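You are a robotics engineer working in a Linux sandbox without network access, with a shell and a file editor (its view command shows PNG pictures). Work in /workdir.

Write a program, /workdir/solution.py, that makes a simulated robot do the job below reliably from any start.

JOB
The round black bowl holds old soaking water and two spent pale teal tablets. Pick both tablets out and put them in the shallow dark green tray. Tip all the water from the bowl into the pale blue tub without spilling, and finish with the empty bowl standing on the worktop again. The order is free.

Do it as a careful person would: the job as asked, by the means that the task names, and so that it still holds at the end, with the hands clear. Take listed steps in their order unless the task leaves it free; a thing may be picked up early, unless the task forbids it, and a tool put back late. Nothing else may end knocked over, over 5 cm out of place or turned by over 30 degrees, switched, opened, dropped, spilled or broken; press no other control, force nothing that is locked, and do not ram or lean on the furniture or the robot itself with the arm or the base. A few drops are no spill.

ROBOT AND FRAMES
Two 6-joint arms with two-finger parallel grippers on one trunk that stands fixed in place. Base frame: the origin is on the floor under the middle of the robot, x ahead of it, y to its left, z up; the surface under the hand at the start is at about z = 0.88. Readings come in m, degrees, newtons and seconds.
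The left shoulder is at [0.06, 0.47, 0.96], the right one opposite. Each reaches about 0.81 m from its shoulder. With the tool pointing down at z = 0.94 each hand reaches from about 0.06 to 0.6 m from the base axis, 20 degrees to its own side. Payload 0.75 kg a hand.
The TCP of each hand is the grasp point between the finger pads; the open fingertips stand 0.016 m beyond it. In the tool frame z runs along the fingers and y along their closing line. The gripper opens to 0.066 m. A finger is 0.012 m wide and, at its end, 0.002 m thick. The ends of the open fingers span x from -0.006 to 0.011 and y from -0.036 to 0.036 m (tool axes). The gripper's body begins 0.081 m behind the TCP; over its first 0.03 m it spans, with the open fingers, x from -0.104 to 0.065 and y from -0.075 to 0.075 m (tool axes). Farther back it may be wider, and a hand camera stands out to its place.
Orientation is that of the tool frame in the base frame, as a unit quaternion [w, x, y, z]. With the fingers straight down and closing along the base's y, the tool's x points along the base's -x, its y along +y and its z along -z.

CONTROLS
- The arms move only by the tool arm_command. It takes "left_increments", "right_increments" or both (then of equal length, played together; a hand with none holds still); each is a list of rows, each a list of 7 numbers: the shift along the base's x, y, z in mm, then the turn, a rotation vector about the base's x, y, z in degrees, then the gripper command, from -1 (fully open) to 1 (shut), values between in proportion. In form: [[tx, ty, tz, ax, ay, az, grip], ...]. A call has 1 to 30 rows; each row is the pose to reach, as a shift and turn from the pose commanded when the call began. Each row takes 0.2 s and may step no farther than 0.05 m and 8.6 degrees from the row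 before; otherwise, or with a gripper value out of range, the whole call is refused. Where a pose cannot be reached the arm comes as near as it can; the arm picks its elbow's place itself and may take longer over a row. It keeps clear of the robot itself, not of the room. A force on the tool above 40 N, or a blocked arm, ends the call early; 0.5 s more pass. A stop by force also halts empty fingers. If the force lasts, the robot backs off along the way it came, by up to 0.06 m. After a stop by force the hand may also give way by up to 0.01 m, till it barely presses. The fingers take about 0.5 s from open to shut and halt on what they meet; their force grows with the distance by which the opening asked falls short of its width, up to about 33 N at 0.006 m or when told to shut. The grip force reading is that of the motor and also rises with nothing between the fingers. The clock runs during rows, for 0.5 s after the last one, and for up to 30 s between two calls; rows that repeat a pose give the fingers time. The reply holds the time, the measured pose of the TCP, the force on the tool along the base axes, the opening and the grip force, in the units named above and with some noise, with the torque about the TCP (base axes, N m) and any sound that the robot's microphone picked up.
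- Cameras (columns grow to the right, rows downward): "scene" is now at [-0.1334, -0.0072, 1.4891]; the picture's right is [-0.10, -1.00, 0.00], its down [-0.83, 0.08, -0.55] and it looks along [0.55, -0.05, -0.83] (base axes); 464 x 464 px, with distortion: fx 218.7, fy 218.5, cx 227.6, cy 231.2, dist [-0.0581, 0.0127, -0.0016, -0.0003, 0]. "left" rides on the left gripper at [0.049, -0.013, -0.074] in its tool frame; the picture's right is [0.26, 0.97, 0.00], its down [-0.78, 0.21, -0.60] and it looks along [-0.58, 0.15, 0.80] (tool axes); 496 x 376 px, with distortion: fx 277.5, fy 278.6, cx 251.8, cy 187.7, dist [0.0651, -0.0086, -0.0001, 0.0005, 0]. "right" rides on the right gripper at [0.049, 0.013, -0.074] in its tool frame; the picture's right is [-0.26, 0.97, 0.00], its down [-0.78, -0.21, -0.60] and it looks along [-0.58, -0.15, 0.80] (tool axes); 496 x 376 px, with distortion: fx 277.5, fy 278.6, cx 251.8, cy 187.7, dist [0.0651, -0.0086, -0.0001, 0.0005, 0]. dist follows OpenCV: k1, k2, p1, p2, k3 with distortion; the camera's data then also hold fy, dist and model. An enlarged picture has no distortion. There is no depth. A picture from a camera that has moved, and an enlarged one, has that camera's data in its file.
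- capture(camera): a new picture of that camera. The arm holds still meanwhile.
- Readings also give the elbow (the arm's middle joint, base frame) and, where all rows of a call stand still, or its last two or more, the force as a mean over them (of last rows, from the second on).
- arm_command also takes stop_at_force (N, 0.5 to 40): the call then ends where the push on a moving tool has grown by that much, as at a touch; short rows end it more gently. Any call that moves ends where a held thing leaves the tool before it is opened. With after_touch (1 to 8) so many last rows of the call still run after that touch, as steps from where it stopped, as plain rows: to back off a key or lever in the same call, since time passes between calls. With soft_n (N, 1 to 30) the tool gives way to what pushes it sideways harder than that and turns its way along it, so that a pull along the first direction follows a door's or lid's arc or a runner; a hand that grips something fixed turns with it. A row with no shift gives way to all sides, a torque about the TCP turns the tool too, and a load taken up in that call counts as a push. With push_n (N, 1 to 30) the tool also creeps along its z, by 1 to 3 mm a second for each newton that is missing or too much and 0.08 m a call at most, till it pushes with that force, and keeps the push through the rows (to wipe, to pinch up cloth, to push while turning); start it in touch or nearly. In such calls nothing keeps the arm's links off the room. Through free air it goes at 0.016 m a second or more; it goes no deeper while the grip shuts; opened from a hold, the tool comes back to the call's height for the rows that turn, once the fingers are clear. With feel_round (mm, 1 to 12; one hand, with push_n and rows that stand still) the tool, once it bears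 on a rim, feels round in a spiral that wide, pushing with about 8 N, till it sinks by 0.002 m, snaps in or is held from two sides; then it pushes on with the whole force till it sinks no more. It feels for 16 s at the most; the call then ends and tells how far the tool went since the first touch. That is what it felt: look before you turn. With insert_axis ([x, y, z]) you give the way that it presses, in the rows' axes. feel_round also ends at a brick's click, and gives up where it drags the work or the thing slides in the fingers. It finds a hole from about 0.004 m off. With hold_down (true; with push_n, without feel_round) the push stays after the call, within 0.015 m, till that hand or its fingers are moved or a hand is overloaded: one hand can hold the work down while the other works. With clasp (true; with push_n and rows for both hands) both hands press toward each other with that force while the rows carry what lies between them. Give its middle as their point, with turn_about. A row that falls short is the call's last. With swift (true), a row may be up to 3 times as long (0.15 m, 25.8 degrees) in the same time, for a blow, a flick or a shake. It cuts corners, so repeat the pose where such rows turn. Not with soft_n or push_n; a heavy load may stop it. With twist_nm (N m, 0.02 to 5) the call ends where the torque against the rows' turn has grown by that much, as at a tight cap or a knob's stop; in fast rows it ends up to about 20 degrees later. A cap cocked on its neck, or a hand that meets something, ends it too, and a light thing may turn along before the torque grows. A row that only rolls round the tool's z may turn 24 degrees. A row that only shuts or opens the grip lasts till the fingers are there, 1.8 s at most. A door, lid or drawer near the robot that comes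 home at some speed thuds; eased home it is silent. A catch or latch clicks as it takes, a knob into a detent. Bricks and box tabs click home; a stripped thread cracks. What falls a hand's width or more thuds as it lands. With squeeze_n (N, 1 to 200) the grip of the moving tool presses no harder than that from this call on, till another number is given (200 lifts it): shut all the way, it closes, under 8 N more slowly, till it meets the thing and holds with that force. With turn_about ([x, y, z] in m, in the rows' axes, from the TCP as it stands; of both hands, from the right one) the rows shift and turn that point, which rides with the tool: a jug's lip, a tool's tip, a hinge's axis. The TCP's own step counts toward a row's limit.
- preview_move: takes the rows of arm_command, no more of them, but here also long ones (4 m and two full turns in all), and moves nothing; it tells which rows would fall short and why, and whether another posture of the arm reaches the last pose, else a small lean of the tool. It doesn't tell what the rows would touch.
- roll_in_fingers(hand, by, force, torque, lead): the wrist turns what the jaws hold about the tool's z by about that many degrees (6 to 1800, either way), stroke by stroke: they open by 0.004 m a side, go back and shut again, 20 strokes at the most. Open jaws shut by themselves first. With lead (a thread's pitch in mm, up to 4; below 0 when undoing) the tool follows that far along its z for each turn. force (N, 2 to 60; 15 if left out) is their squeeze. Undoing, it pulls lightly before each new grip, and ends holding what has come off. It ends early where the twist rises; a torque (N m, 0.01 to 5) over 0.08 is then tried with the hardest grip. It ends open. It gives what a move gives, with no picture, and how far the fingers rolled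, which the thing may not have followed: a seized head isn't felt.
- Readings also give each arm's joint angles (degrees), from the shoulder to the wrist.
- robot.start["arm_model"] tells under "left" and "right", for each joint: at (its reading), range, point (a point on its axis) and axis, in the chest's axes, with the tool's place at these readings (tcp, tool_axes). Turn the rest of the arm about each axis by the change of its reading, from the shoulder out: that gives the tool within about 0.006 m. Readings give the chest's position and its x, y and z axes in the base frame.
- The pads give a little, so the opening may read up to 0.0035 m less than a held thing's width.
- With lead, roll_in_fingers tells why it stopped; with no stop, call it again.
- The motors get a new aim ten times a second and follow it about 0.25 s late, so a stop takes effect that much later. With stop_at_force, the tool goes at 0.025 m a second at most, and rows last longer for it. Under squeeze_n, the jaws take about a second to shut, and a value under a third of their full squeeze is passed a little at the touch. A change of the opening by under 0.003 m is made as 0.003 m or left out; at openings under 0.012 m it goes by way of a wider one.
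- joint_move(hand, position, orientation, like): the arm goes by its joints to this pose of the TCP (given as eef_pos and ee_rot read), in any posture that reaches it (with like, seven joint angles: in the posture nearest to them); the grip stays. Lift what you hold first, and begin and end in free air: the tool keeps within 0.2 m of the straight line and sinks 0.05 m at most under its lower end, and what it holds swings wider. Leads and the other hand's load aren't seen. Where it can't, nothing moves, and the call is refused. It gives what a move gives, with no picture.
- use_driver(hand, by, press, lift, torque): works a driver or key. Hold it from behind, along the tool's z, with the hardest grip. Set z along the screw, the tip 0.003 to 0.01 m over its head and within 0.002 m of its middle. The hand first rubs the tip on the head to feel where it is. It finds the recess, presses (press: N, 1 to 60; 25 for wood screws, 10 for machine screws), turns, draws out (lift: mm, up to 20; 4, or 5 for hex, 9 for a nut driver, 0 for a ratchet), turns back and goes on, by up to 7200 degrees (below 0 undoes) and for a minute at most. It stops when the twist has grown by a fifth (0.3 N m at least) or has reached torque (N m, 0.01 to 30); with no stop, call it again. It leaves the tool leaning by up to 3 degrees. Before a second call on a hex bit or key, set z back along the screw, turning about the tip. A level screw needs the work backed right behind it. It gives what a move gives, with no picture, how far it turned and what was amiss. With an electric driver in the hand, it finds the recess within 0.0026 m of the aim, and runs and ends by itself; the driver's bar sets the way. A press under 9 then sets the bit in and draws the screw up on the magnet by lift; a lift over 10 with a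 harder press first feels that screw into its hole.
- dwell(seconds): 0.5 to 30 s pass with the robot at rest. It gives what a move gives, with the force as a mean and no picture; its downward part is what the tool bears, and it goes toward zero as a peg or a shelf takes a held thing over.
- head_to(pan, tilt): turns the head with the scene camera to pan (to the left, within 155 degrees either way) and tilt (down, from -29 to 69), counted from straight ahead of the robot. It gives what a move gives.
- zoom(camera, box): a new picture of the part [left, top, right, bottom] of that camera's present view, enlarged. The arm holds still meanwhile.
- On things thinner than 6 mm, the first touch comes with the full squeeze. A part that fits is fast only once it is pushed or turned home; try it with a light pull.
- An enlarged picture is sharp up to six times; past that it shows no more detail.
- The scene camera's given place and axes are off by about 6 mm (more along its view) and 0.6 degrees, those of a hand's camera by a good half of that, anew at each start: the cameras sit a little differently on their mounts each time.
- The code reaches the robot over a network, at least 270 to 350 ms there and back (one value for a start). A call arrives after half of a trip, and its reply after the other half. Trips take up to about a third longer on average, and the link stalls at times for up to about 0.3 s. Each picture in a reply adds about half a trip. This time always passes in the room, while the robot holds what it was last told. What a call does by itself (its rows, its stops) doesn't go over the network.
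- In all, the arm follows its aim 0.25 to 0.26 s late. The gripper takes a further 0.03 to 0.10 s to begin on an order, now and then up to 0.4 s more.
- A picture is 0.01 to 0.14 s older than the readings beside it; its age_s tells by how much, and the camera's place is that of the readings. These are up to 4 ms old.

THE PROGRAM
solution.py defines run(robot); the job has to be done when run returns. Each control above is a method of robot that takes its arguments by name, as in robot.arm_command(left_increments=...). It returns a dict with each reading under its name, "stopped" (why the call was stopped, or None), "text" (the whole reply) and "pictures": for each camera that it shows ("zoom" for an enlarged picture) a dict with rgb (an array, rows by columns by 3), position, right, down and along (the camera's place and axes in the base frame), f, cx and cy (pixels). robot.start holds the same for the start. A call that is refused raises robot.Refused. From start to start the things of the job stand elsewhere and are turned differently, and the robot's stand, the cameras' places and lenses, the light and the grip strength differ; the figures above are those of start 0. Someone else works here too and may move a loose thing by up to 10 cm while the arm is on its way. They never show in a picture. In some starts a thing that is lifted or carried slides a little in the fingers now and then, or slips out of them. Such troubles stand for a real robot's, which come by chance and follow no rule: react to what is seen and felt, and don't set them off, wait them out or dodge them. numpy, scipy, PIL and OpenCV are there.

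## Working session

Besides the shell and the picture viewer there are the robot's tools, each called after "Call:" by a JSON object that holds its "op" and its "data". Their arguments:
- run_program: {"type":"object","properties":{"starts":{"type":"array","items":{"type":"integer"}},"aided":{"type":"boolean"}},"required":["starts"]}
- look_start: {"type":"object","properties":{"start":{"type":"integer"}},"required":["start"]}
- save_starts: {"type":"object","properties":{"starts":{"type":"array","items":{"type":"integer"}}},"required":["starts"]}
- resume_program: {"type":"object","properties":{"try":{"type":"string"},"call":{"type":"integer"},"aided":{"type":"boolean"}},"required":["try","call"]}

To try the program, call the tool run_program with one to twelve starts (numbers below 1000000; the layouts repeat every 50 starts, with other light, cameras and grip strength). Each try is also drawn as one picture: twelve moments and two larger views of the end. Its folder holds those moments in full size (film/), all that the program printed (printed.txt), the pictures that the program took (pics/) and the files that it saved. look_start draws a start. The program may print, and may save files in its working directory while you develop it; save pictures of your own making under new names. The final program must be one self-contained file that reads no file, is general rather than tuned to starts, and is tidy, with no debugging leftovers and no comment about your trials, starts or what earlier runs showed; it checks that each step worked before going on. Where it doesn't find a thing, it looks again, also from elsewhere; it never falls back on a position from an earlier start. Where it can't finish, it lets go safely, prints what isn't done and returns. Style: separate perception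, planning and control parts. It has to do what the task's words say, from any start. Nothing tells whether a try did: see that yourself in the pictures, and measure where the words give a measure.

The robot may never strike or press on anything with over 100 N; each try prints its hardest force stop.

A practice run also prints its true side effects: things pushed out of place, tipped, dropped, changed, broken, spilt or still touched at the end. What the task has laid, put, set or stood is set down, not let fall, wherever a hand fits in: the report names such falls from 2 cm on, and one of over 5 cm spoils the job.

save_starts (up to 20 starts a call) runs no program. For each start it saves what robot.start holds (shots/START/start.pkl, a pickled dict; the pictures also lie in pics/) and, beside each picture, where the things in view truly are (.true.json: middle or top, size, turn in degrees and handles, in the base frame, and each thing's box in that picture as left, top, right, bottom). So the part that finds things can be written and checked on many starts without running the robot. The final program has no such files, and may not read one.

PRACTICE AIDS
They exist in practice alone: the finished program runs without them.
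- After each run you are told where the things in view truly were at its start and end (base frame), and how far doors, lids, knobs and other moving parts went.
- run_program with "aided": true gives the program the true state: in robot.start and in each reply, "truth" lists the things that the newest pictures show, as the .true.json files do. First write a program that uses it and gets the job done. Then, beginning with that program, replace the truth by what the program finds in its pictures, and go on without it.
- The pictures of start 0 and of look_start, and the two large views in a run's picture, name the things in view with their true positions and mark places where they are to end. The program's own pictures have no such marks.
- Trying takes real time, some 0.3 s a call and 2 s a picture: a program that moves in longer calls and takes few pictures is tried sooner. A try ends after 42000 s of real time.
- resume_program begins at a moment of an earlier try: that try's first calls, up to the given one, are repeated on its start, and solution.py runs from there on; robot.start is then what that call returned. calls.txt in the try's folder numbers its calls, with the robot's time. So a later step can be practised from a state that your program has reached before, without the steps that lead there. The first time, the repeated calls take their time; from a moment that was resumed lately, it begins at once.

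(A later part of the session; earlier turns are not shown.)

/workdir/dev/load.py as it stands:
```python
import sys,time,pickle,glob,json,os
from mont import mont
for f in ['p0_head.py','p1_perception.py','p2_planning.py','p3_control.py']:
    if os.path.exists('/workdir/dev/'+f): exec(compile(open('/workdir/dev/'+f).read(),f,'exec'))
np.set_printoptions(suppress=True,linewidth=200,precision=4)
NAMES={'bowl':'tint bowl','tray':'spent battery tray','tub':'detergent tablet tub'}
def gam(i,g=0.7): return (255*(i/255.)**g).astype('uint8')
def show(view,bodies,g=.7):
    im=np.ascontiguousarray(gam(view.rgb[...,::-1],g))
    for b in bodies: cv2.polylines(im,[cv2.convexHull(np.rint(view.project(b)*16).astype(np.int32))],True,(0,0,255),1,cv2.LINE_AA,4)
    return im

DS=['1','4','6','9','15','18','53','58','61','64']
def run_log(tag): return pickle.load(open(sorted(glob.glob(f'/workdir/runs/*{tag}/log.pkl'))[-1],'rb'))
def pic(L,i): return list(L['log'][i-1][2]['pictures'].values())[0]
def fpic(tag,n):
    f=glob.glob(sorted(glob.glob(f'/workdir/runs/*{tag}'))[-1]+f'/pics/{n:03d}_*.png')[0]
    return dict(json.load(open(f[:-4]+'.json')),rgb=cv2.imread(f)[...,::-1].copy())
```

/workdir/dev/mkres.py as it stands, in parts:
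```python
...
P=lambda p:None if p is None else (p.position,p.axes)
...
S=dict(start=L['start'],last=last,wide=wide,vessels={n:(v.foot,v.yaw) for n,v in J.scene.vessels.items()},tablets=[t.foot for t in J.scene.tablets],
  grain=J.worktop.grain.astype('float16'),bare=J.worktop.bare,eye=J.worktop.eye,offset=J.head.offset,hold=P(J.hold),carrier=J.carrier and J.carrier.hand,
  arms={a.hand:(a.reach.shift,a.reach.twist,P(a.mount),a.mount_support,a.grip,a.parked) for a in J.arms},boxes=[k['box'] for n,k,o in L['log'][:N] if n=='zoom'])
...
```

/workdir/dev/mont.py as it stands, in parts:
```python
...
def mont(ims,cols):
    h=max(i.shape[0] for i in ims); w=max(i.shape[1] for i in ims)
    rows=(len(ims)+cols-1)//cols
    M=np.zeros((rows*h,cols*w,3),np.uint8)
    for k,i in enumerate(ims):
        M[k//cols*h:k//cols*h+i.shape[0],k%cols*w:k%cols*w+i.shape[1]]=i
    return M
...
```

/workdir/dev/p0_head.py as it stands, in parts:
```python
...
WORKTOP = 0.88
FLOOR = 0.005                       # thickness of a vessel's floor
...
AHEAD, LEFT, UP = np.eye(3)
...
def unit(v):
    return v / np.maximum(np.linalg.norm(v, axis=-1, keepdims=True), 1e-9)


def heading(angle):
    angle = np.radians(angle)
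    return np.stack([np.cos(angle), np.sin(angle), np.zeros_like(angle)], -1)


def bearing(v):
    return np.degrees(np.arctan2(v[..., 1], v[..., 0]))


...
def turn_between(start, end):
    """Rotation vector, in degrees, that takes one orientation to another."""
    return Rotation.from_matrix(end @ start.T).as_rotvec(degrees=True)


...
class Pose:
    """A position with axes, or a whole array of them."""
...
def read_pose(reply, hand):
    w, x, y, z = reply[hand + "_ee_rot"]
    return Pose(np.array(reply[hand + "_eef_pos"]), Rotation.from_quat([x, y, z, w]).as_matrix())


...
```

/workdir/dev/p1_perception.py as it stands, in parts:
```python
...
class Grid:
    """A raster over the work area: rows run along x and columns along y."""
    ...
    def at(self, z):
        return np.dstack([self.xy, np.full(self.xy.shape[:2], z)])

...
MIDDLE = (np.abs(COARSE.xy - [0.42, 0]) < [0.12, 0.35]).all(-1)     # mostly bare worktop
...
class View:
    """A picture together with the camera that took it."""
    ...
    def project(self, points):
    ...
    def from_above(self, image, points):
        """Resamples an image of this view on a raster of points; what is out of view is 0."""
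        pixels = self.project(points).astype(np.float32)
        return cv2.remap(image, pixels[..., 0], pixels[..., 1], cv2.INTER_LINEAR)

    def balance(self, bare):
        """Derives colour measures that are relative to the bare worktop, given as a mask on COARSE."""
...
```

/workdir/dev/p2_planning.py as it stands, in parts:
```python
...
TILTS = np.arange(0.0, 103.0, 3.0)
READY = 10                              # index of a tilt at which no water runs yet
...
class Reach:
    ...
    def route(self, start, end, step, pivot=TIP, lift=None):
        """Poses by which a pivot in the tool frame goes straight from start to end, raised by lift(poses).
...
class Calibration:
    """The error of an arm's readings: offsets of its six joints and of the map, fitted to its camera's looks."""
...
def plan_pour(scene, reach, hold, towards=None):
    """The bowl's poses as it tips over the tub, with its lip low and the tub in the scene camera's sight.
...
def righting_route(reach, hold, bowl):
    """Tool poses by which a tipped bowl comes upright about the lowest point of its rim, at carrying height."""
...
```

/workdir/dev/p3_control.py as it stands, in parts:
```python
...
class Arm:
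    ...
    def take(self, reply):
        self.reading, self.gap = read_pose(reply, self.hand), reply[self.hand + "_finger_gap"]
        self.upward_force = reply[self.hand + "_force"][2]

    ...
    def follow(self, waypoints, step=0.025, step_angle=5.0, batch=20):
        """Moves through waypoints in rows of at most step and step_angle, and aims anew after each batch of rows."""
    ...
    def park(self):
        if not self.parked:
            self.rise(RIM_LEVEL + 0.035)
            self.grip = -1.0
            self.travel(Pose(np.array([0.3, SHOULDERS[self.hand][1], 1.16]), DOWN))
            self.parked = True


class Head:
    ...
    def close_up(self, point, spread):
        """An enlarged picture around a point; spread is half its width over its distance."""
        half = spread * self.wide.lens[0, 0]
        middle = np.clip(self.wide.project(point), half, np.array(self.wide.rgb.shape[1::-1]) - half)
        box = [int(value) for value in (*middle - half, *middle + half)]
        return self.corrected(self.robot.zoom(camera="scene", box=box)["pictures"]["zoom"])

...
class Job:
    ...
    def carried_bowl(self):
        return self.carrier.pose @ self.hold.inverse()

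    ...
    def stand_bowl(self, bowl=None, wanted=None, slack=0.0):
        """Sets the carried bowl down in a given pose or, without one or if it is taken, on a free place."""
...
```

View /workdir/dev/v.png

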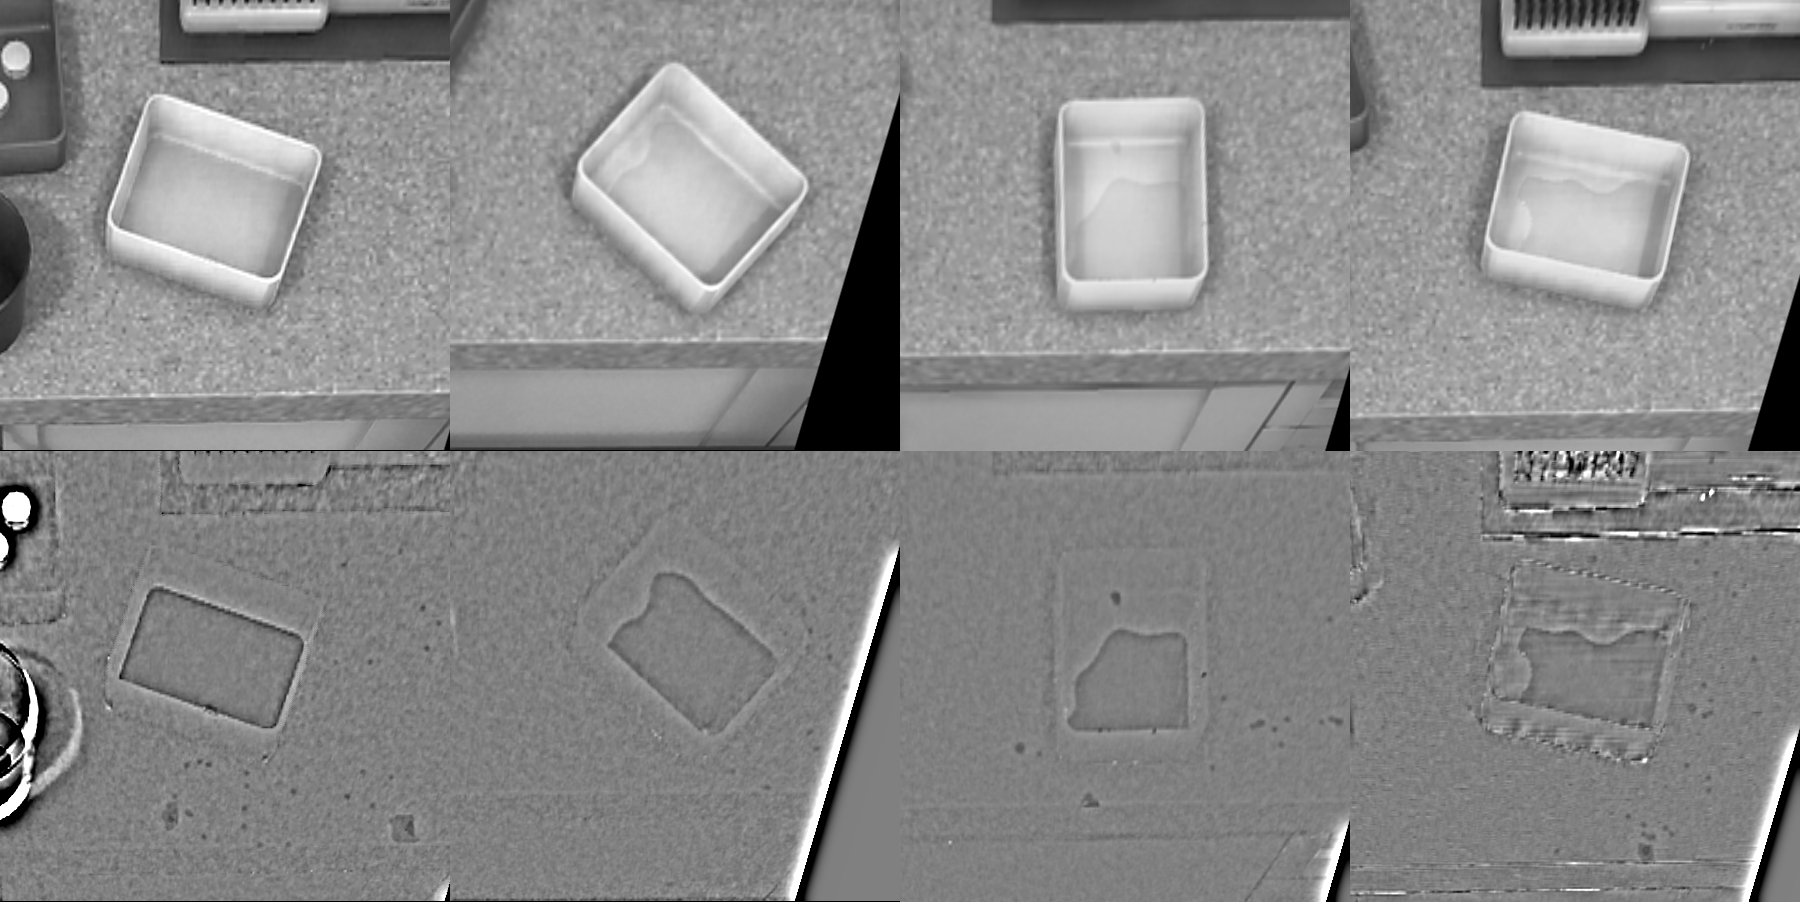

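```bash
cd /workdir/dev; cat mkres.py; cat replay.py; cat s_pour.py; python - <<'E'
from load import *
L=run_log('017_start3')
print(L['log'][170][2]['truth'][:4]); print(L['log'][170][2]['text'][:600])
E
```

```text
# mkres.py RUN CALL snippet.py : builds solution.py = parts + dev_log + state of that run at that call + snippet (defines go(J))
import sys,pickle,glob,zlib,base64,numpy as np,io,contextlib
d=sorted(glob.glob(f'/workdir/runs/*{sys.argv[1]}'))[-1]; N=int(sys.argv[2]); L=pickle.load(open(d+'/log.pkl','rb'))
G={'__name__':'old'}; import types; m=types.ModuleType('old'); sys.modules['old']=m; G=m.__dict__
exec(compile(open(d+'/solution.py').read(),'old','exec'),G)
class End(BaseException): pass
class R:
    class Refused(Exception): pass
    start=L['start']; i=0
    def __getattr__(s,n):
        def f(**k):
            if s.i>=N: raise End
            assert L['log'][s.i][0]==n
            s.i+=1; return L['log'][s.i-1][2]
        return f
G['LOG']=G['Logged'](R()); J=G['Job'](G['LOG'])
try:
    with contextlib.redirect_stdout(io.StringIO()): J.do()
except End: pass
P=lambda p:None if p is None else (p.position,p.axes)
last={}
for n,k,o in L['log'][:N]: last.update({a:b for a,b in o.items() if a.startswith(('left_','right_'))})
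wide=[o for n,k,o in L['log'][:N] if n=='capture' and k['camera']=='scene'][-1]['pictures']['scene']
S=dict(start=L['start'],last=last,wide=wide,vessels={n:(v.foot,v.yaw) for n,v in J.scene.vessels.items()},tablets=[t.foot for t in J.scene.tablets],
  grain=J.worktop.grain.astype('float16'),bare=J.worktop.bare,eye=J.worktop.eye,offset=J.head.offset,hold=P(J.hold),carrier=J.carrier and J.carrier.hand,
  arms={a.hand:(a.reach.shift,a.reach.twist,P(a.mount),a.mount_support,a.grip,a.parked) for a in J.arms},boxes=[k['box'] for n,k,o in L['log'][:N] if n=='zoom'])
src=''.join(open(f'/workdir/dev/{f}').read() for f in ['p0_head.py','p1_perception.py','p2_planning.py','p3_control.py','dev_log.py'])
src+='\nimport zlib,base64\nS=pickle.loads(zlib.decompress(base64.b64decode(%r)))\n'%base64.b64encode(zlib.compress(pickle.dumps(S)))
src+='''
def _run(robot):
    robot.start=S['start']; J=Job(robot)
    for a in J.arms:
        a.take(S['last']); a.reach.shift,a.reach.twist,m,a.mount_support,a.grip,a.parked=S['arms'][a.hand]; a.mount=Pose(*m)
        if a.hand==S['carrier']: J.carrier=a
    J.hold=S['hold'] and Pose(*S['hold'])
    J.worktop=WorktopMap.__new__(WorktopMap); J.worktop.__dict__.update(grain=S['grain'].astype('float32'),bare=S['bare'],eye=S['eye'])
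    J.head.offset,J.head.bare=S['offset'],S['bare']; J.head.wide=J.head.corrected(S['wide'])
    J.scene=Scene({n:Thing(n,*v) for n,v in S['vessels'].items()},J.worktop); J.scene.tablets=[Thing('tablet',f) for f in S['tablets']]
    try: go(J)
    except (Trouble,robot.Refused) as e: print('trouble',e)
'''+open(sys.argv[3]).read()
open('/workdir/solution.py','w').write(src); print(len(src),S['carrier'],S['vessels'])
# replays a logged run offline as far as the calls agree in name; use for debugging perception/planning
import sys,pickle,glob,traceback
from load import *
exec(compile(open('/workdir/dev/dev_log.py').read(),'dev_log.py','exec'))
class End(BaseException): pass
class R:
    replay=True
    class Refused(Exception): pass
    def __init__(s,L,n): s.start=L['start']; s.log=L['log'][:n]; s.i=0
    def __getattr__(s,n):
        def f(**k):
            if s.i>=len(s.log) or s.log[s.i][0]!=n: raise End(s.i,n,k)
            s.i+=1; return s.log[s.i-1][2]
        return f
def replay(tag,n=None):
    global JOB,LOG
    LOG=Logged(R(run_log(tag),n)); JOB=Job(LOG)
    try: JOB.do()
    except End as e: print('replay ended',str(e.args)[:200])
    return JOB,LOG
if __name__=='__main__':
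    replay(sys.argv[1],int(sys.argv[2]) if len(sys.argv)>2 else None)
    for n,t in LOG.notes[-12:]: print(n,t)
def go(J):
    arm=J.carrier; start=J.carried_bowl
    J.pour(arm)
    J.carry_bowl(Pose(np.array([.33,-.4,WORKTOP]),turn(UP,bearing(start.axes[:,0])-60)))
    J.robot.zoom(camera='scene',box=S['boxes'][2]); J.robot.zoom(camera='scene',box=S['boxes'][1])
[{'name': 'cleaning tablet', 'centre': [0.502, 0.034, 0.887], 'size': [0.024, 0.024, 0.007], 'yaw': -33.0, 'tilt': 0, 'foot_top_z': [0.884, 0.891]}, {'name': 'spent battery tray', 'centre': [0.472, 0.053, 0.895], 'size': [0.11, 0.12, 0.03], 'yaw': -86.0, 'tilt': 0, 'foot_top_z': [0.88, 0.91]}, {'name': 'cleaning tablet', 'centre': [0.471, 0.052, 0.887], 'size': [0.024, 0.024, 0.007], 'yaw': 91.0, 'tilt': 0, 'foot_top_z': [0.884, 0.891]}, {'name': 'tint bowl', 'centre': [0.386, -0.083, 0.956], 'size': [0.104, 0.099, 0.06], 'yaw': 170.0, 'tilt': 60, 'foot_top_z': [0.887, 1.026]}]
clock: 274.6
left_eef_pos: [0.3144, 0.4513, 1.1681]
left_ee_rot: [0.025, 0.022, 0.999, -0.029]
left_force: [1.1, -0.3, 0.8]
left_ft_torque: [-0.01, 0.0, -0.03]
left_finger_gap: 0.0659
left_finger_force: 0.0
left_joint angles: [1.6, -18.1, 0.0, 87.9, 3.4, 107.4, 0.1]
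left_elbow: [0.0239, 0.4713, 1.2641]
right_eef_pos: [0.4145, -0.1099, 0.9564]
right_ee_rot: [0.284, -0.581, 0.71, 0.28]
right_force: [15.7, 9.8, -3.7]
right_ft_torque: [-0.19, 0.15, 0.3]
right_finger_gap: 0.0021
right_finger_force: 30.2
right_joint angles: [32.4, 15.3, 0.0, 102.7, 55.8, 43.8, -82.2]
right_elbow: [0.1751, -0.3969, 1
```

```bash
cd /workdir/dev; ls ../runs; cat t39.py
```

```text
002_start0
003_start0
004_start0
005_start1
005_start15
005_start18
005_start4
005_start53
005_start58
005_start6
005_start61
005_start64
005_start9
006_start0
007_start0
008_start0
009_start0
010_start0
011_start0
012_start0
012_start1
012_start2
012_start3
012_start4
012_start6
013_start3
014_start1
014_start16
014_start2
014_start3
014_start4
014_start7
015_start16
016_start16
017_start1
017_start16
017_start2
017_start3
017_start4
017_start7
# per-call error of the carried bowl (own code of the run): estimate - truth in the tub frame
import sys,pickle,glob,numpy as np,io,contextlib,types
for tag in sys.argv[1:]:
    d=sorted(glob.glob(f'/workdir/runs/*{tag}'))[-1]; L=pickle.load(open(d+'/log.pkl','rb'))
    m=types.ModuleType('old'); sys.modules['old']=m; G=m.__dict__
    exec(compile(open(d+'/solution.py').read(),'old','exec'),G)
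    class End(BaseException): pass
    out=[]; st={}
    class R:
        class Refused(Exception): pass
        start=L['start']; i=0
        def __getattr__(s,n):
            def f(**k):
                if s.i and J.scene is not None:
                    T={t['name']:t for t in L['log'][s.i-1][2]['truth']}
                    if 'off' not in st: st['off']=np.r_[J.scene.vessels['tub'].foot[:2]-T['detergent tablet tub']['centre'][:2],0]
                    if J.hold is not None and 'tint bowl' in T:
                        b=J.carried_bowl; out.append((s.i,b.apply(np.array([0,0,.03]))-st['off'],np.array(T['tint bowl']['centre']),np.degrees(np.arccos(b.axes[2,2])),T['tint bowl']['tilt'],b.axes[:,2],J.scene.vessels['tub'].foot-st['off'],J.scene.vessels['tub'].yaw,L['log'][s.i-1][0]))
                if s.i>=len(L['log']) or L['log'][s.i][0]!=n: raise End
                s.i+=1; return L['log'][s.i-1][2]
            return f
    G['LOG']=G['Logged'](R()); J=G['Job'](G['LOG'])
    try:
        with contextlib.redirect_stdout(io.StringIO()): J.do()
    except End: pass
    top=max(out,key=lambda o:o[3]); a=G['heading'](np.array(float(top[7]))); a*=np.sign(a@top[5]); F=np.array([a,np.cross([0,0,1],a),[0,0,1]])
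    print(tag,'pour heading %.0f'%G['bearing'](a),[t for n,t in G['LOG'].notes if t.startswith('locate') and out[0][0]<=n<=out[-1][0]])
    lastt=-99
    for k,(i,e,t,te,tt,z,tub,yaw,n) in enumerate(out):
        if abs(te-lastt)>11 or n=='capture' or k==len(out)-1:
            lastt=te; print('  %d%s tilt %.0f/%.0f'%(i,'*'*(n=='capture'),te,tt),'true-est',(F@(t-e)*1000).round().astype(int),'est lateral %.0f'%(F[1]@(e-tub)*1000))
```

```bash
cd /workdir/dev; cat > t48.py <<'E'
# true lip path in the tub frame during pours
from load import *
for tag in sys.argv[1:]:
    L=run_log(tag); rows=[]
    for i,(n,k,o) in enumerate(L['log']):
        T={t['name']:t for t in o.get('truth',[])}
        if 'tint bowl' in T and n=='arm_command' and T['tint bowl']['tilt']>45:
            h='right' if 'right_increments' in k else 'left'
            if NAMES['tub'] in T: tub=T[NAMES['tub']]
            rows.append((i+1,o['clock'],T['tint bowl'],read_pose(o,h),tub))
    top=int(np.argmax([r[2]['tilt'] for r in rows])); rows=rows[:top+1]
    ax=turn_between(rows[0][3].axes,rows[-1][3].axes); d=unit(np.cross(ax,UP)*[1,1,0])
    tub=rows[0][4]; a=heading(np.array(float(tub['yaw']))); a*=np.sign(a@d); F=np.array([a,np.cross(UP,a),UP])
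    print(tag,'dir vs tub axis %.0f'%bearing(F@d),'tub size',tub['size'],'heading %.0f'%bearing(d))
    s=''
    for i,t,b,p,tub in rows[::2]:
        th=np.radians(b['tilt']); z=UP*np.cos(th)+d*np.sin(th); x=d*np.cos(th)-UP*np.sin(th)
        lip=np.array(b['centre'])+.030*z+.0515*x-np.r_[tub['centre'][:2],WORKTOP+FLOOR]
        s+=' t%d:%s'%(b['tilt'],(F@lip*1000).round().astype(int))
    print(s)
E
python t48.py 017_start3 017_start1 017_start2 017_start7 014_start1 014_start4 014_start7 013_start3 012_start3 2>&1 | cut -c1-330
```

```text
017_start3 dir vs tub axis 5 tub size [0.14, 0.11, 0.035] heading -105
 t48:[16  5 57] t54:[16  5 49] t60:[17  4 41] t66:[17  5 37] t72:[19  4 34] t78:[21  3 26] t83:[21  2 27] t90:[19  3 25] t95:[22  1 37] t102:[23  1 43]
017_start1 dir vs tub axis 2 tub size [0.14, 0.11, 0.035] heading -131
 t47:[24  5 51] t53:[26  3 44] t59:[27  5 36] t64:[30  3 29] t70:[30  3 23] t75:[32  4 23] t82:[31  4 23] t88:[33  3 24] t93:[34  3 18]
017_start2 dir vs tub axis -1 tub size [0.14, 0.11, 0.035] heading -180
 t48:[26 -1 56] t54:[28 -1 47] t60:[29  0 39] t66:[30  0 33] t72:[30  1 28] t78:[31 -2 27] t84:[31  0 27] t90:[32  1 30] t95:[32  1 21]
017_start7 dir vs tub axis -7 tub size [0.14, 0.11, 0.035] heading -110
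 t48:[ 24 -11  46] t54:[ 24 -10  39] t60:[26 -9 31] t65:[27 -7 25] t71:[28 -9 20] t77:[28 -7 21] t84:[26 -8 24] t89:[29 -7 16] t95:[28 -7 16]
014_start1 dir vs tub axis 1 tub size [0.14, 0.11, 0.035] heading -132
 t46:[25  5 54] t52:[26  5 45] t58:[26  5 38] t64:[26  7 31] t70:[28  7 24] t76:[28  8 24] t82:[29  9 23] t89:[28  8 25] t94:[29 10 21]
014_start4 dir vs tub axis -1 tub size [0.14, 0.11, 0.035] heading -137
 t46:[11 -3 52] t52:[12 -3 45] t58:[12 -1 39] t64:[10  1 33] t70:[ 9  3 28] t76:[10  4 26] t83:[ 9  6 32] t88:[11  8 30] t94:[10  8 32] t100:[11  9 47]
014_start7 dir vs tub axis 3 tub size [0.14, 0.11, 0.035] heading -100
 t46:[17 -6 43] t52:[19 -6 34] t57:[20 -6 27] t63:[20 -8 21] t69:[20 -8 13] t74:[ 20 -10  12] t80:[ 19 -14  13] t87:[ 18 -15  10] t93:[ 17 -15  10]
013_start3 dir vs tub axis 88 tub size [0.14, 0.11, 0.035] heading 158
 t48:[ 6 33 57] t54:[ 3 33 48] t59:[ 1 33 43] t65:[-2 33 35] t71:[-3 34 26] t77:[-6 33 20] t83:[-9 31 18] t89:[-10  30  18] t95:[-13  29  16] t101:[-15  28  15]
012_start3 dir vs tub axis 61 tub size [0.14, 0.11, 0.035] heading 131
 t46:[  9   4 106] t70:[ 2  4 61] t94:[-6  1 38]
```

View /workdir/runs/017_start3/film.png

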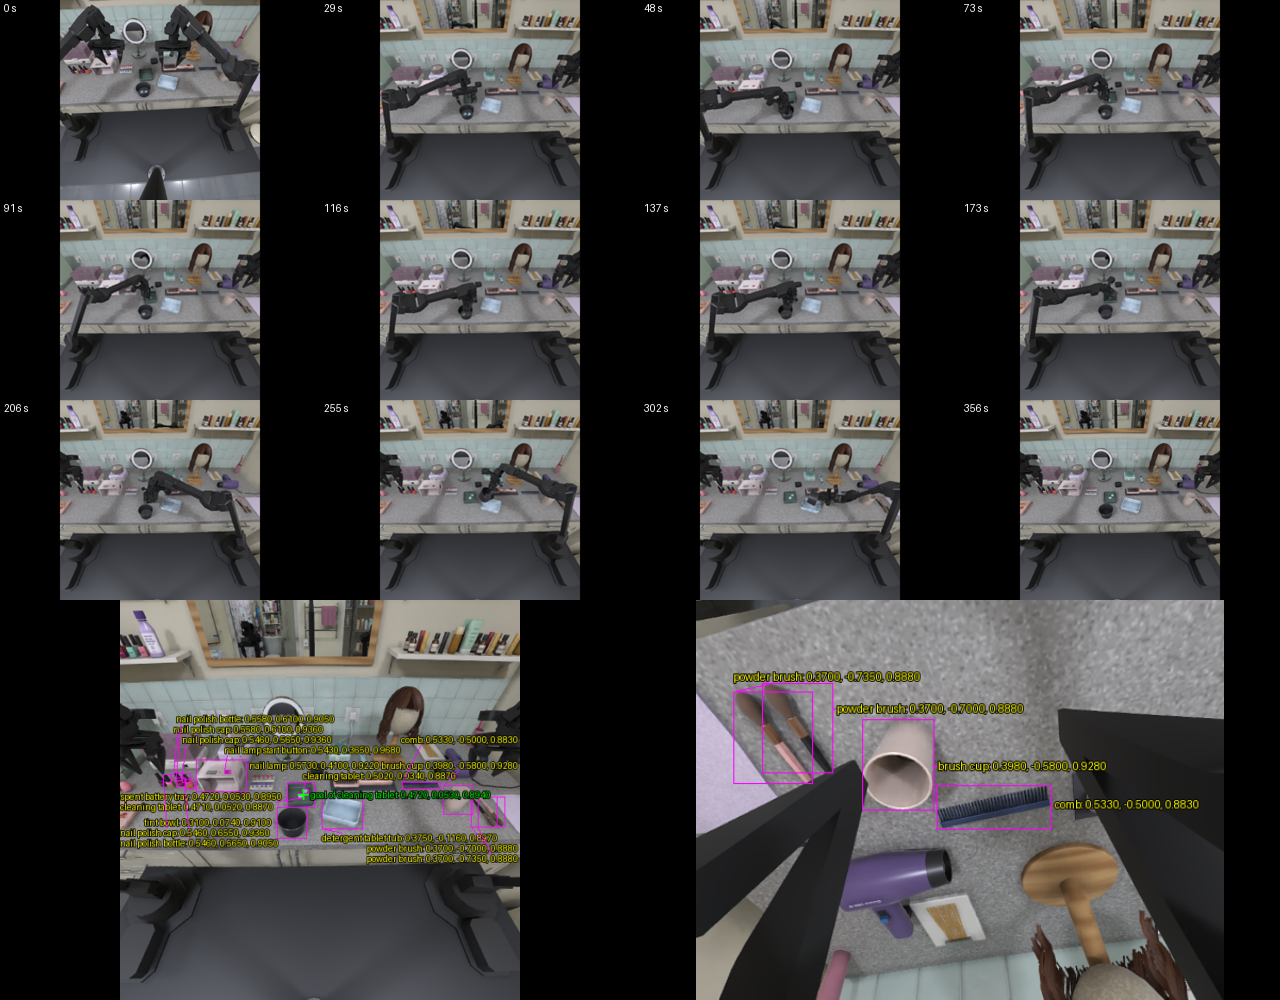

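```bash
cd /workdir/dev; python - <<'E'
s=open('mkres.py').read()
s=s.replace("arms={a.hand:(a.reach.shift,a.reach.twist,P(a.mount),a.mount_support,a.grip,a.parked) for a in J.arms}",
 "arms={a.hand:([(P(r),P(c)) for r,c in a.calibration.looks],a.calibration.offsets,a.calibration.unexplained,a.reach.shoulder,P(a.mount),a.mount_support,a.grip,a.parked) for a in J.arms},flags=(J.tablets_placed,J.poured,J.bowl_stands,J.setbacks)")
s=s.replace("a.take(S['last']); a.reach.shift,a.reach.twist,m,a.mount_support,a.grip,a.parked=S['arms'][a.hand]; a.mount=Pose(*m)",
 "a.take(S['last']); c=a.calibration; looks,c.offsets,c.unexplained,a.reach.shoulder,m,a.mount_support,a.grip,a.parked=S['arms'][a.hand]; a.mount=Pose(*m); c.looks=[(Pose(*r),Pose(*q)) for r,q in looks]")
s=s.replace("    try: go(J)","    J.tablets_placed,J.poured,J.bowl_stands,J.setbacks=S['flags']\n    try: go(J)")
open('mkres.py','w').write(s)
E
cat > s_after.py <<'E'
def go(J):
    arm=J.carrier; Z=lambda:J.robot.zoom(camera='scene',box=S['boxes'][1])
    def N(): J.head.close_up(J.scene.vessels['tub'].foot+[-.04,-.03,0],.27)
    N(); 
    for p in np.array_split(np.arange(10),3):
        if p[0]==0: route=righting_route(arm.reach,J.hold,J.carried_bowl)
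        arm.follow(route[p],step=.015,batch=6); N()
    J.stand_bowl(); N(); arm.park(); N()
E
python mkres.py 017_start3 186 s_after.py; grep -n "dwell" ../runs/017_start3/calls.txt | head; sed -n 160,163p ../runs/017_start3/calls.txt | cut -c1-150
```

```text
3152213 right {'bowl': (array([0.30059608, 0.08873767, 0.88      ]), np.float64(3.53382311286269e-05)), 'tray': (array([0.4664225, 0.0683701, 0.88     ]), np.float64(94.6655811526036)), 'tub': (array([ 0.37313165, -0.10046771,  0.88      ]), np.float64(70.8593920370303))}
186:186 302.1 s dwell
160 256.4 s arm_command
161 256.7 s zoom
162 259.3 s arm_command
163 261.1 s arm_command
```

Call:
{"op": "resume_program", "data": {"try": "017_start3", "call": 186, "aided": true}}

```text
start 3: the program ran to its end; ended at 361 s after 38 calls; force stops 0; side effects: something was spilt; picture: runs/018_start3/film.png
truly, at the start (base frame, m): cleaning tablet middle [0.303, 0.084, 0.888], turned 86.0 degrees; spent battery tray middle [0.472, 0.053, 0.895], turned -86.0 degrees; cleaning tablet middle [0.301, 0.052, 0.888], turned 86.0 degrees; tint bowl middle [0.302, 0.068, 0.91], turned 86.0 degrees; detergent tablet tub middle [0.375, -0.116, 0.897], turned -110.0 degrees; nail lamp start button middle [0.543, 0.365, 0.968], slid to -0.0 (shut 0.0, open 0.003); press-on nail holder middle [0.528, 0.23, 0.894], turned -90.0 degrees; press-on nail holder middle [0.583, 0.23, 0.894], turned -90.0 degrees; heated hair brush middle [0.548, -0.23, 0.901], turned -90.0 degrees; heat mat middle [0.548, -0.23, 0.881], turned -90.0 degrees; nail lamp middle [0.573, 0.41, 0.922], turned -90.0 degrees; heated hair brush switch middle [0.548, -0.321, 0.916], slid to -0.0 (shut 0.0, open 0.013)
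truly, at the end (base frame, m): cleaning tablet middle [0.502, 0.034, 0.887], turned -33.0 degrees; spent battery tray middle [0.472, 0.053, 0.895], turned -86.0 degrees; cleaning tablet middle [0.471, 0.052, 0.887], turned 91.0 degrees; tint bowl middle [0.321, 0.075, 0.91], turned 58.0 degrees; detergent tablet tub middle [0.375, -0.116, 0.897], turned -110.0 degrees; brush cup middle [0.398, -0.58, 0.928], turned 0.0 degrees; nail lamp start button middle [0.543, 0.365, 0.968], slid to -0.0 (shut 0.0, open 0.003); nail polish cap middle [0.546, 0.565, 0.936], turned -63.0 degrees; powder brush middle [0.37, -0.7, 0.888], turned 0.0 degrees; nail lamp middle [0.573, 0.41, 0.922], turned -90.0 degrees; comb middle [0.533, -0.5, 0.883], turned -90.0 degrees; nail polish cap middle [0.558, 0.61, 0.936], turned -72.0 degrees; nail polish bottle middle [0.546, 0.565, 0.905], turned -63.0 degrees; powder brush middle [0.37, -0.735, 0.888], turned 0.0 degrees; nail polish cap middle [0.546, 0.655, 0.936], turned -81.0 degrees; heated hair brush switch middle [0.548, -0.321, 0.916], slid to -0.0 (shut 0.0, open 0.013)
truly, parts that move: nail lamp start button slides from 0 (shut) to 3 (open) mm: -0 at the start, -0 to -0 on the way, -0 at the end; heated hair brush switch slides from 0 (shut) to 13 (open) mm: -0 at the start, -0 to -0 on the way, -0 at the end; wax warmer dial turns from 0 (shut) to 240 (open) degrees: 0 at the start, 0 to 0 on the way, 0 at the end; powder compact lid turns from 0 (shut) to 125 (open) degrees: -0 at the start, -0 to -0 on the way, -0 at the end; make-up mirror switch slides from 0 (shut) to 13 (open) mm: 0 at the start, 0 to 0 on the way, 0 at the end; brush washer start button slides from 0 (shut) to 3 (open) mm: -0 at the start, -0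 to -0 on the way, -0 at the end; make-up mirror head turns from 0 (shut) to 30 (open) degrees: 0 at the start, 0 to 0 on the way, 0 at the end; felt bit turns from 0 (shut) to 360 (open) degrees: -0 at the start, -0 to -0 on the way, -0 at the end
```

```bash
cd /workdir/dev; cat > t49.py <<'E'
# t49.py BASE_RUN RUN... : difference pictures (top view around the tub) of all zooms of resumed runs against the base run's first tiles
from load import *
B=run_log(sys.argv[1]); z=[i+1 for i,(n,k,o) in enumerate(B['log']) if n=='zoom']
T={t['name']:t for t in B['start']['truth']}; c=np.array(T[NAMES['tub']]['centre'])
G=Grid(.0008,c[:2]-.19,c[:2]+.17).at(WORKTOP)
top=lambda p:(lambda v:v.from_above(v.brightness,G)[::-1,::-1])(View(p).balance(MIDDLE))
A=top(pic(B,z[2])); A2=top(pic(B,z[4])); A=np.where(cv2.erode(A,np.ones((5,5)))>0,A,A2*np.median((A/(A2+1e-6))[(A>0)&(A2>0)]))
ims=[]
for tag in sys.argv[2:]:
    tag,_,sel=tag.partition(':'); L=run_log(tag); zs=[i+1 for i,(n,k,o) in enumerate(L['log']) if n=='zoom' and 100<k['box'][2]-k['box'][0]<140]
    for i in (eval('zs[%s]'%sel.replace('_',':')) if sel else zs):
        d=(top(pic(L,i))+.02)/(A+.02); d=np.clip(d,.7,1.3); d=d-cv2.medianBlur((d*190).astype('uint8'),41)/190
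        im=np.dstack([np.clip(128+d*800,0,255)]*3).astype('uint8'); cv2.putText(im,'%s %d'%(tag,i),(4,18),0,.6,(0,255,255),2); ims.append(im)
cv2.imwrite('v.png',mont(ims,min(4,len(ims))))
E
python t49.py 017_start3 018_start3
```

```text
(no output)
```

View /workdir/dev/v.png

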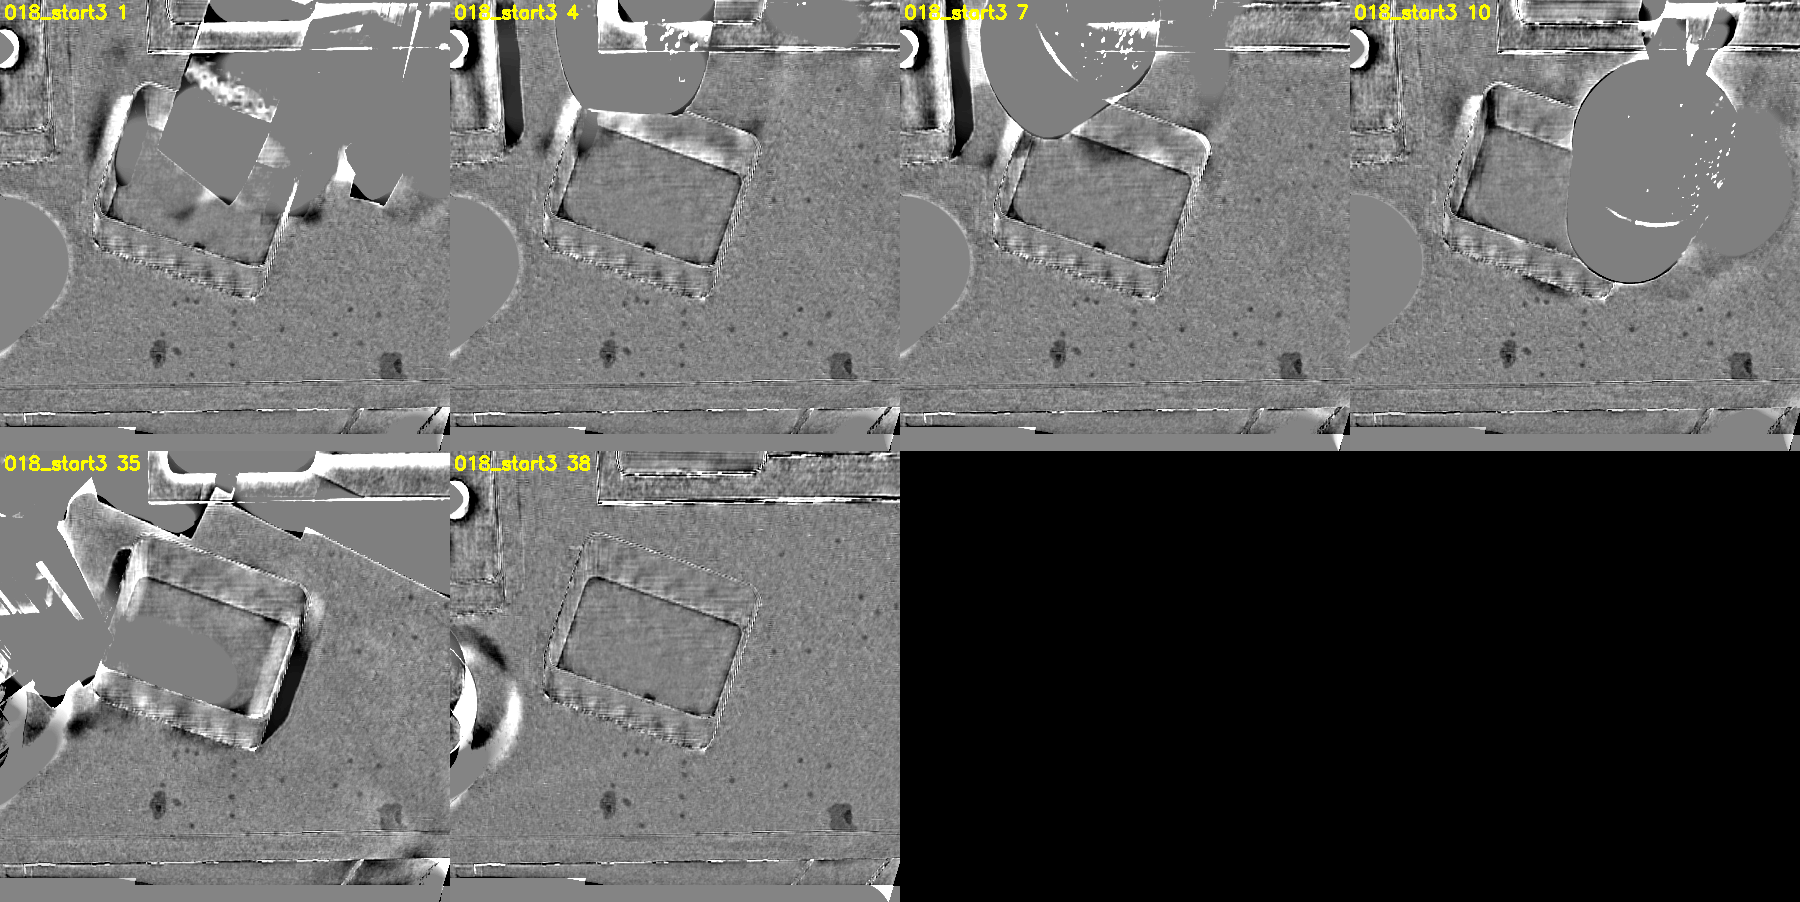

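```bash
cd /workdir/dev
cat > s_watch.py <<'E'
def go(J):
    arm=J.carrier
    def N(): J.head.close_up(J.scene.vessels['tub'].foot+[-.04,-.03,0],.27)
    bowls=plan_pour(J.scene,arm.reach,J.hold,bearing(J.carried_bowl.axes[:,0])).pose; tools=bowls@J.hold
    N(); arm.go(tools[READY+1],tolerance=.004,step=.005)
    for t,tool in zip(TILTS[READY+2:],tools[READY+2:]):
        arm.follow([tool],step=.004,step_angle=1.0)
        if 50<t<92: N()
    J.robot.dwell(seconds=3); N()
E
python mkres.py 017_start3 161 s_watch.py | cut -c1-50
```

```text
3152265 right {'bowl': (array([0.30059608, 0.08873
```

Call:
{"op": "resume_program", "data": {"try": "017_start3", "call": 161, "aided": true}}

```text
start 3: the program ran to its end; ended at 310 s after 41 calls; force stops 0; side effects: tint bowl tipped; tint bowl is still touched; picture: runs/019_start3/film.png
truly, at the start (base frame, m): cleaning tablet middle [0.303, 0.084, 0.888], turned 86.0 degrees; spent battery tray middle [0.472, 0.053, 0.895], turned -86.0 degrees; cleaning tablet middle [0.301, 0.052, 0.888], turned 86.0 degrees; tint bowl middle [0.302, 0.068, 0.91], turned 86.0 degrees; detergent tablet tub middle [0.375, -0.116, 0.897], turned -110.0 degrees; nail lamp start button middle [0.543, 0.365, 0.968], slid to -0.0 (shut 0.0, open 0.003); press-on nail holder middle [0.528, 0.23, 0.894], turned -90.0 degrees; press-on nail holder middle [0.583, 0.23, 0.894], turned -90.0 degrees; heated hair brush middle [0.548, -0.23, 0.901], turned -90.0 degrees; heat mat middle [0.548, -0.23, 0.881], turned -90.0 degrees; nail lamp middle [0.573, 0.41, 0.922], turned -90.0 degrees; heated hair brush switch middle [0.548, -0.321, 0.916], slid to -0.0 (shut 0.0, open 0.013)
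truly, at the end (base frame, m): cleaning tablet middle [0.502, 0.034, 0.887], turned -33.0 degrees; spent battery tray middle [0.472, 0.053, 0.895], turned -86.0 degrees; cleaning tablet middle [0.471, 0.052, 0.887], turned 91.0 degrees; tint bowl middle [0.371, -0.12, 0.985], turned 156.0 degrees; detergent tablet tub middle [0.375, -0.116, 0.897], turned -110.0 degrees; heated hair brush middle [0.548, -0.23, 0.901], turned -90.0 degrees; heat mat middle [0.548, -0.23, 0.881], turned -90.0 degrees; heated hair brush switch middle [0.548, -0.321, 0.916], slid to -0.0 (shut 0.0, open 0.013); felt bit middle [0.648, -0.26, 0.893], turned to -0.0 degrees (shut 0.0, open 360.0); powder compact lid middle [0.653, -0.02, 0.895], turned to -0.0 degrees (shut 0.0, open 125.0); powder compact middle [0.653, -0.02, 0.885], turned -82.0 degrees; nail lamp start button middle [0.543, 0.365, 0.968], slid to -0.0 (shut 0.0, open 0.003); nail polish cap middle [0.546, 0.565, 0.936], turned -63.0 degrees; nail buffer middle [0.737, -0.26, 0.893], turned 0.0 degrees; nail lamp middle [0.573, 0.41, 0.922], turned -90.0 degrees; nail polish cap middle [0.558, 0.61, 0.936], turned -72.0 degrees
truly, parts that move: nail lamp start button slides from 0 (shut) to 3 (open) mm: -0 at the start, -0 to -0 on the way, -0 at the end; heated hair brush switch slides from 0 (shut) to 13 (open) mm: -0 at the start, -0 to -0 on the way, -0 at the end; wax warmer dial turns from 0 (shut) to 240 (open) degrees: 0 at the start, 0 to 0 on the way, 0 at the end; powder compact lid turns from 0 (shut) to 125 (open) degrees: -0 at the start, -0 to -0 on the way, -0 at the end; make-up mirror switch slides from 0 (shut) to 13 (open) mm: 0 at the start, 0 to 0 on the way, 0 at the end; brush washer start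 button slides from 0 (shut) to 3 (open) mm: -0 at the start, -0 to -0 on the way, -0 at the end; make-up mirror head turns from 0 (shut) to 30 (open) degrees: 0 at the start, 0 to 0 on the way, 0 at the end; felt bit turns from 0 (shut) to 360 (open) degrees: -0 at the start, -0 to -0 on the way, -0 at the end
```

```bash
cd /workdir/dev; python t49.py 017_start3 019_start3:1_-1:1 2>&1 | tail -1; python t49.py 017_start3 "019_start3:2_14"; python t48.py 019_start3 | cut -c1-400
```

```text
019_start3 dir vs tub axis 5 tub size [0.14, 0.11, 0.035] heading -105
 t48:[16  5 57] t54:[16  4 49] t60:[17  5 41] t66:[17  5 37] t72:[19  4 34] t77:[22  3 27] t84:[21  3 26] t89:[20  2 25] t95:[22  1 35] t101:[23  0 45]
```

View /workdir/dev/v.png

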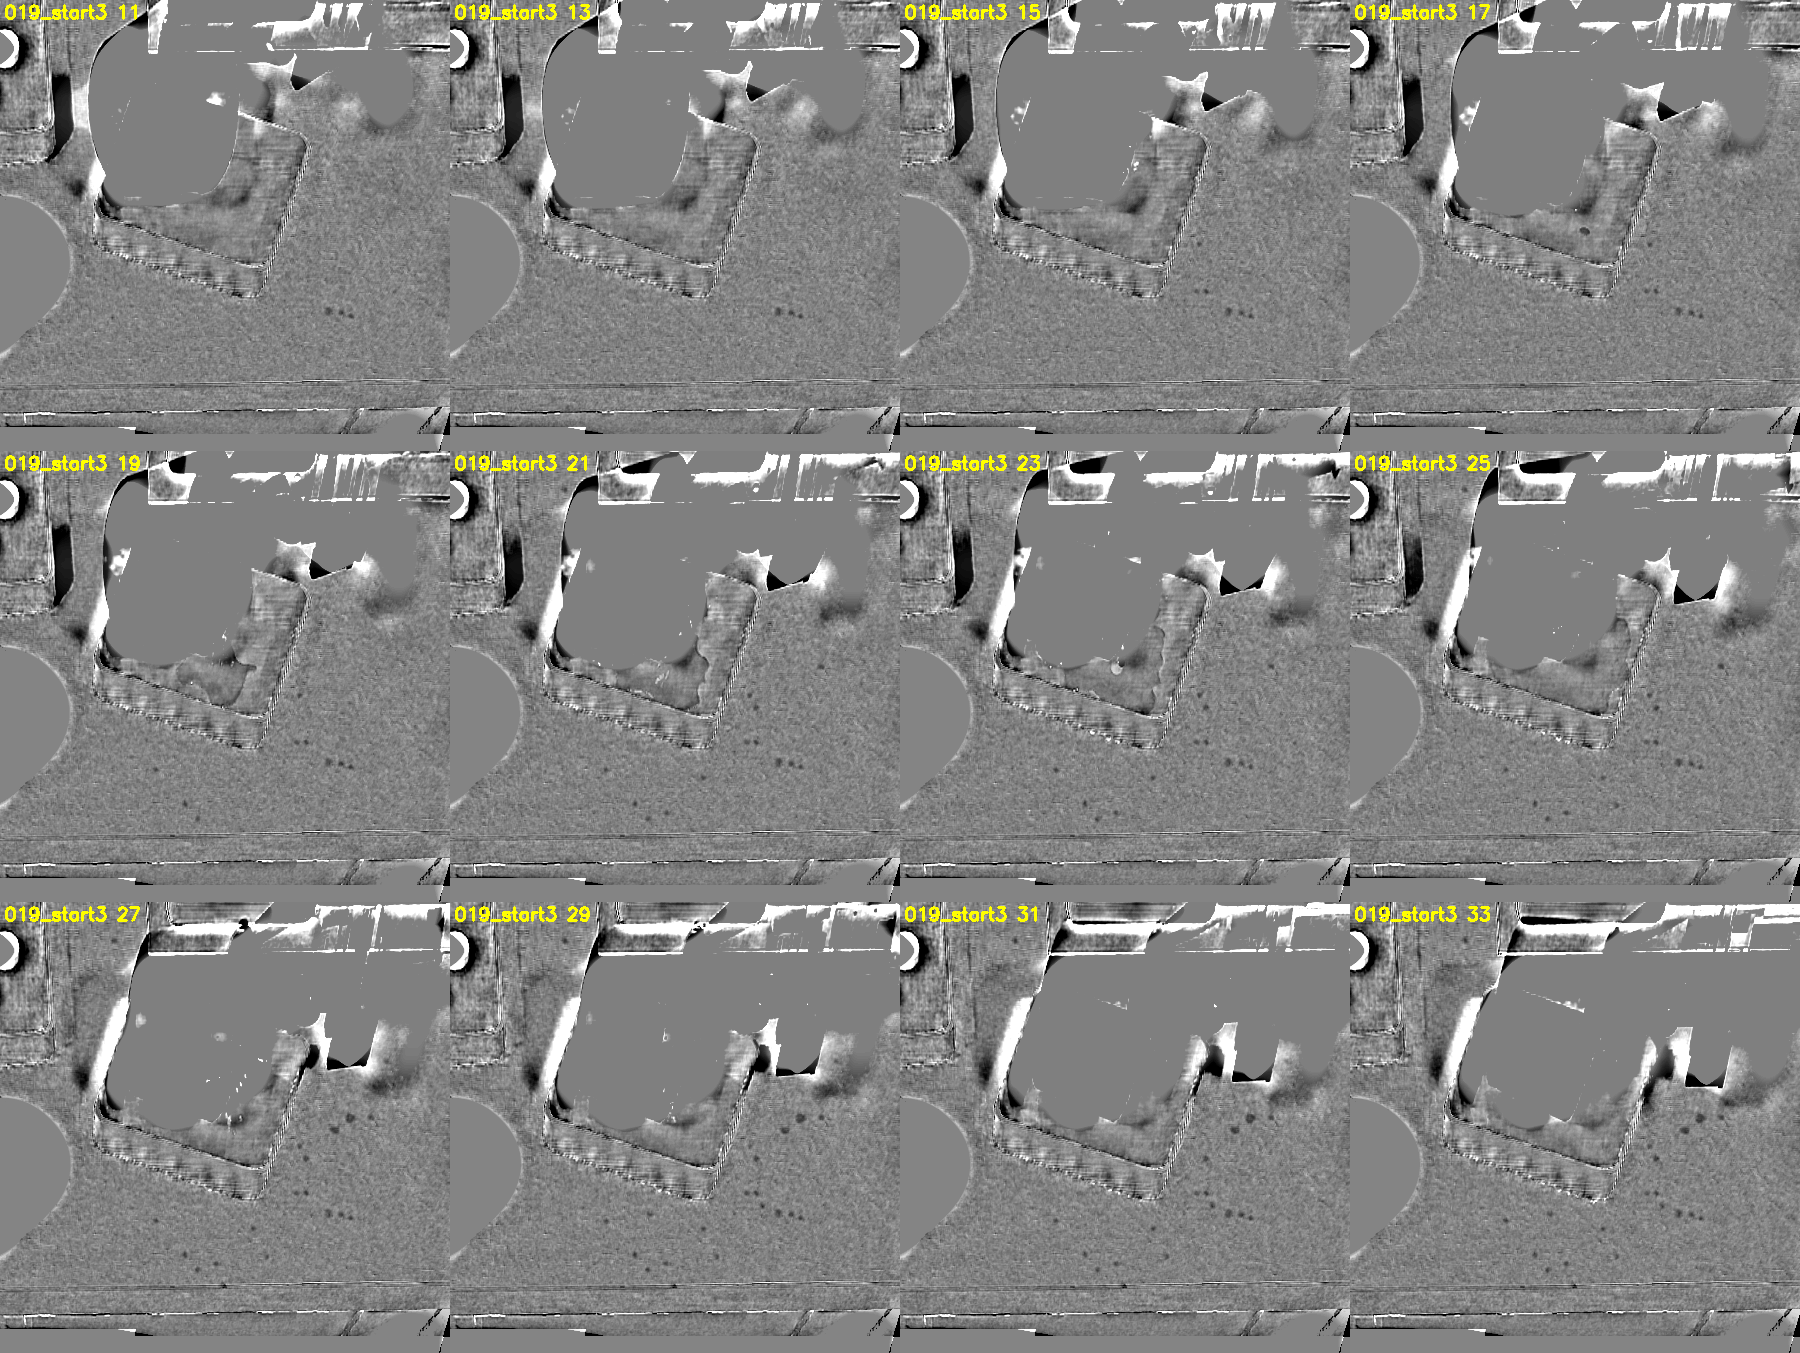

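```bash
cd /workdir/dev; python - <<'E'
from load import *
L=run_log('019_start3'); ims=[]
for i in (1,9,11,17,19,23,27,31):
    p=pic(L,i); v=View(p); c=v.project(np.array([.35,-.13,.91])).astype(int)
    im=gam(p['rgb'][...,::-1],.6)[max(c[1]-130,0):c[1]+130,max(c[0]-120,0):c[0]+170]
    im=cv2.resize(im,None,fx=1.55,fy=1.55,interpolation=cv2.INTER_CUBIC); cv2.putText(im,str(i),(4,18),0,.6,(0,255,255),2); ims.append(im)
print(p['rgb'].shape)
cv2.imwrite('v.png',mont(ims,4))
E
```

```text
(464, 464, 3)
```

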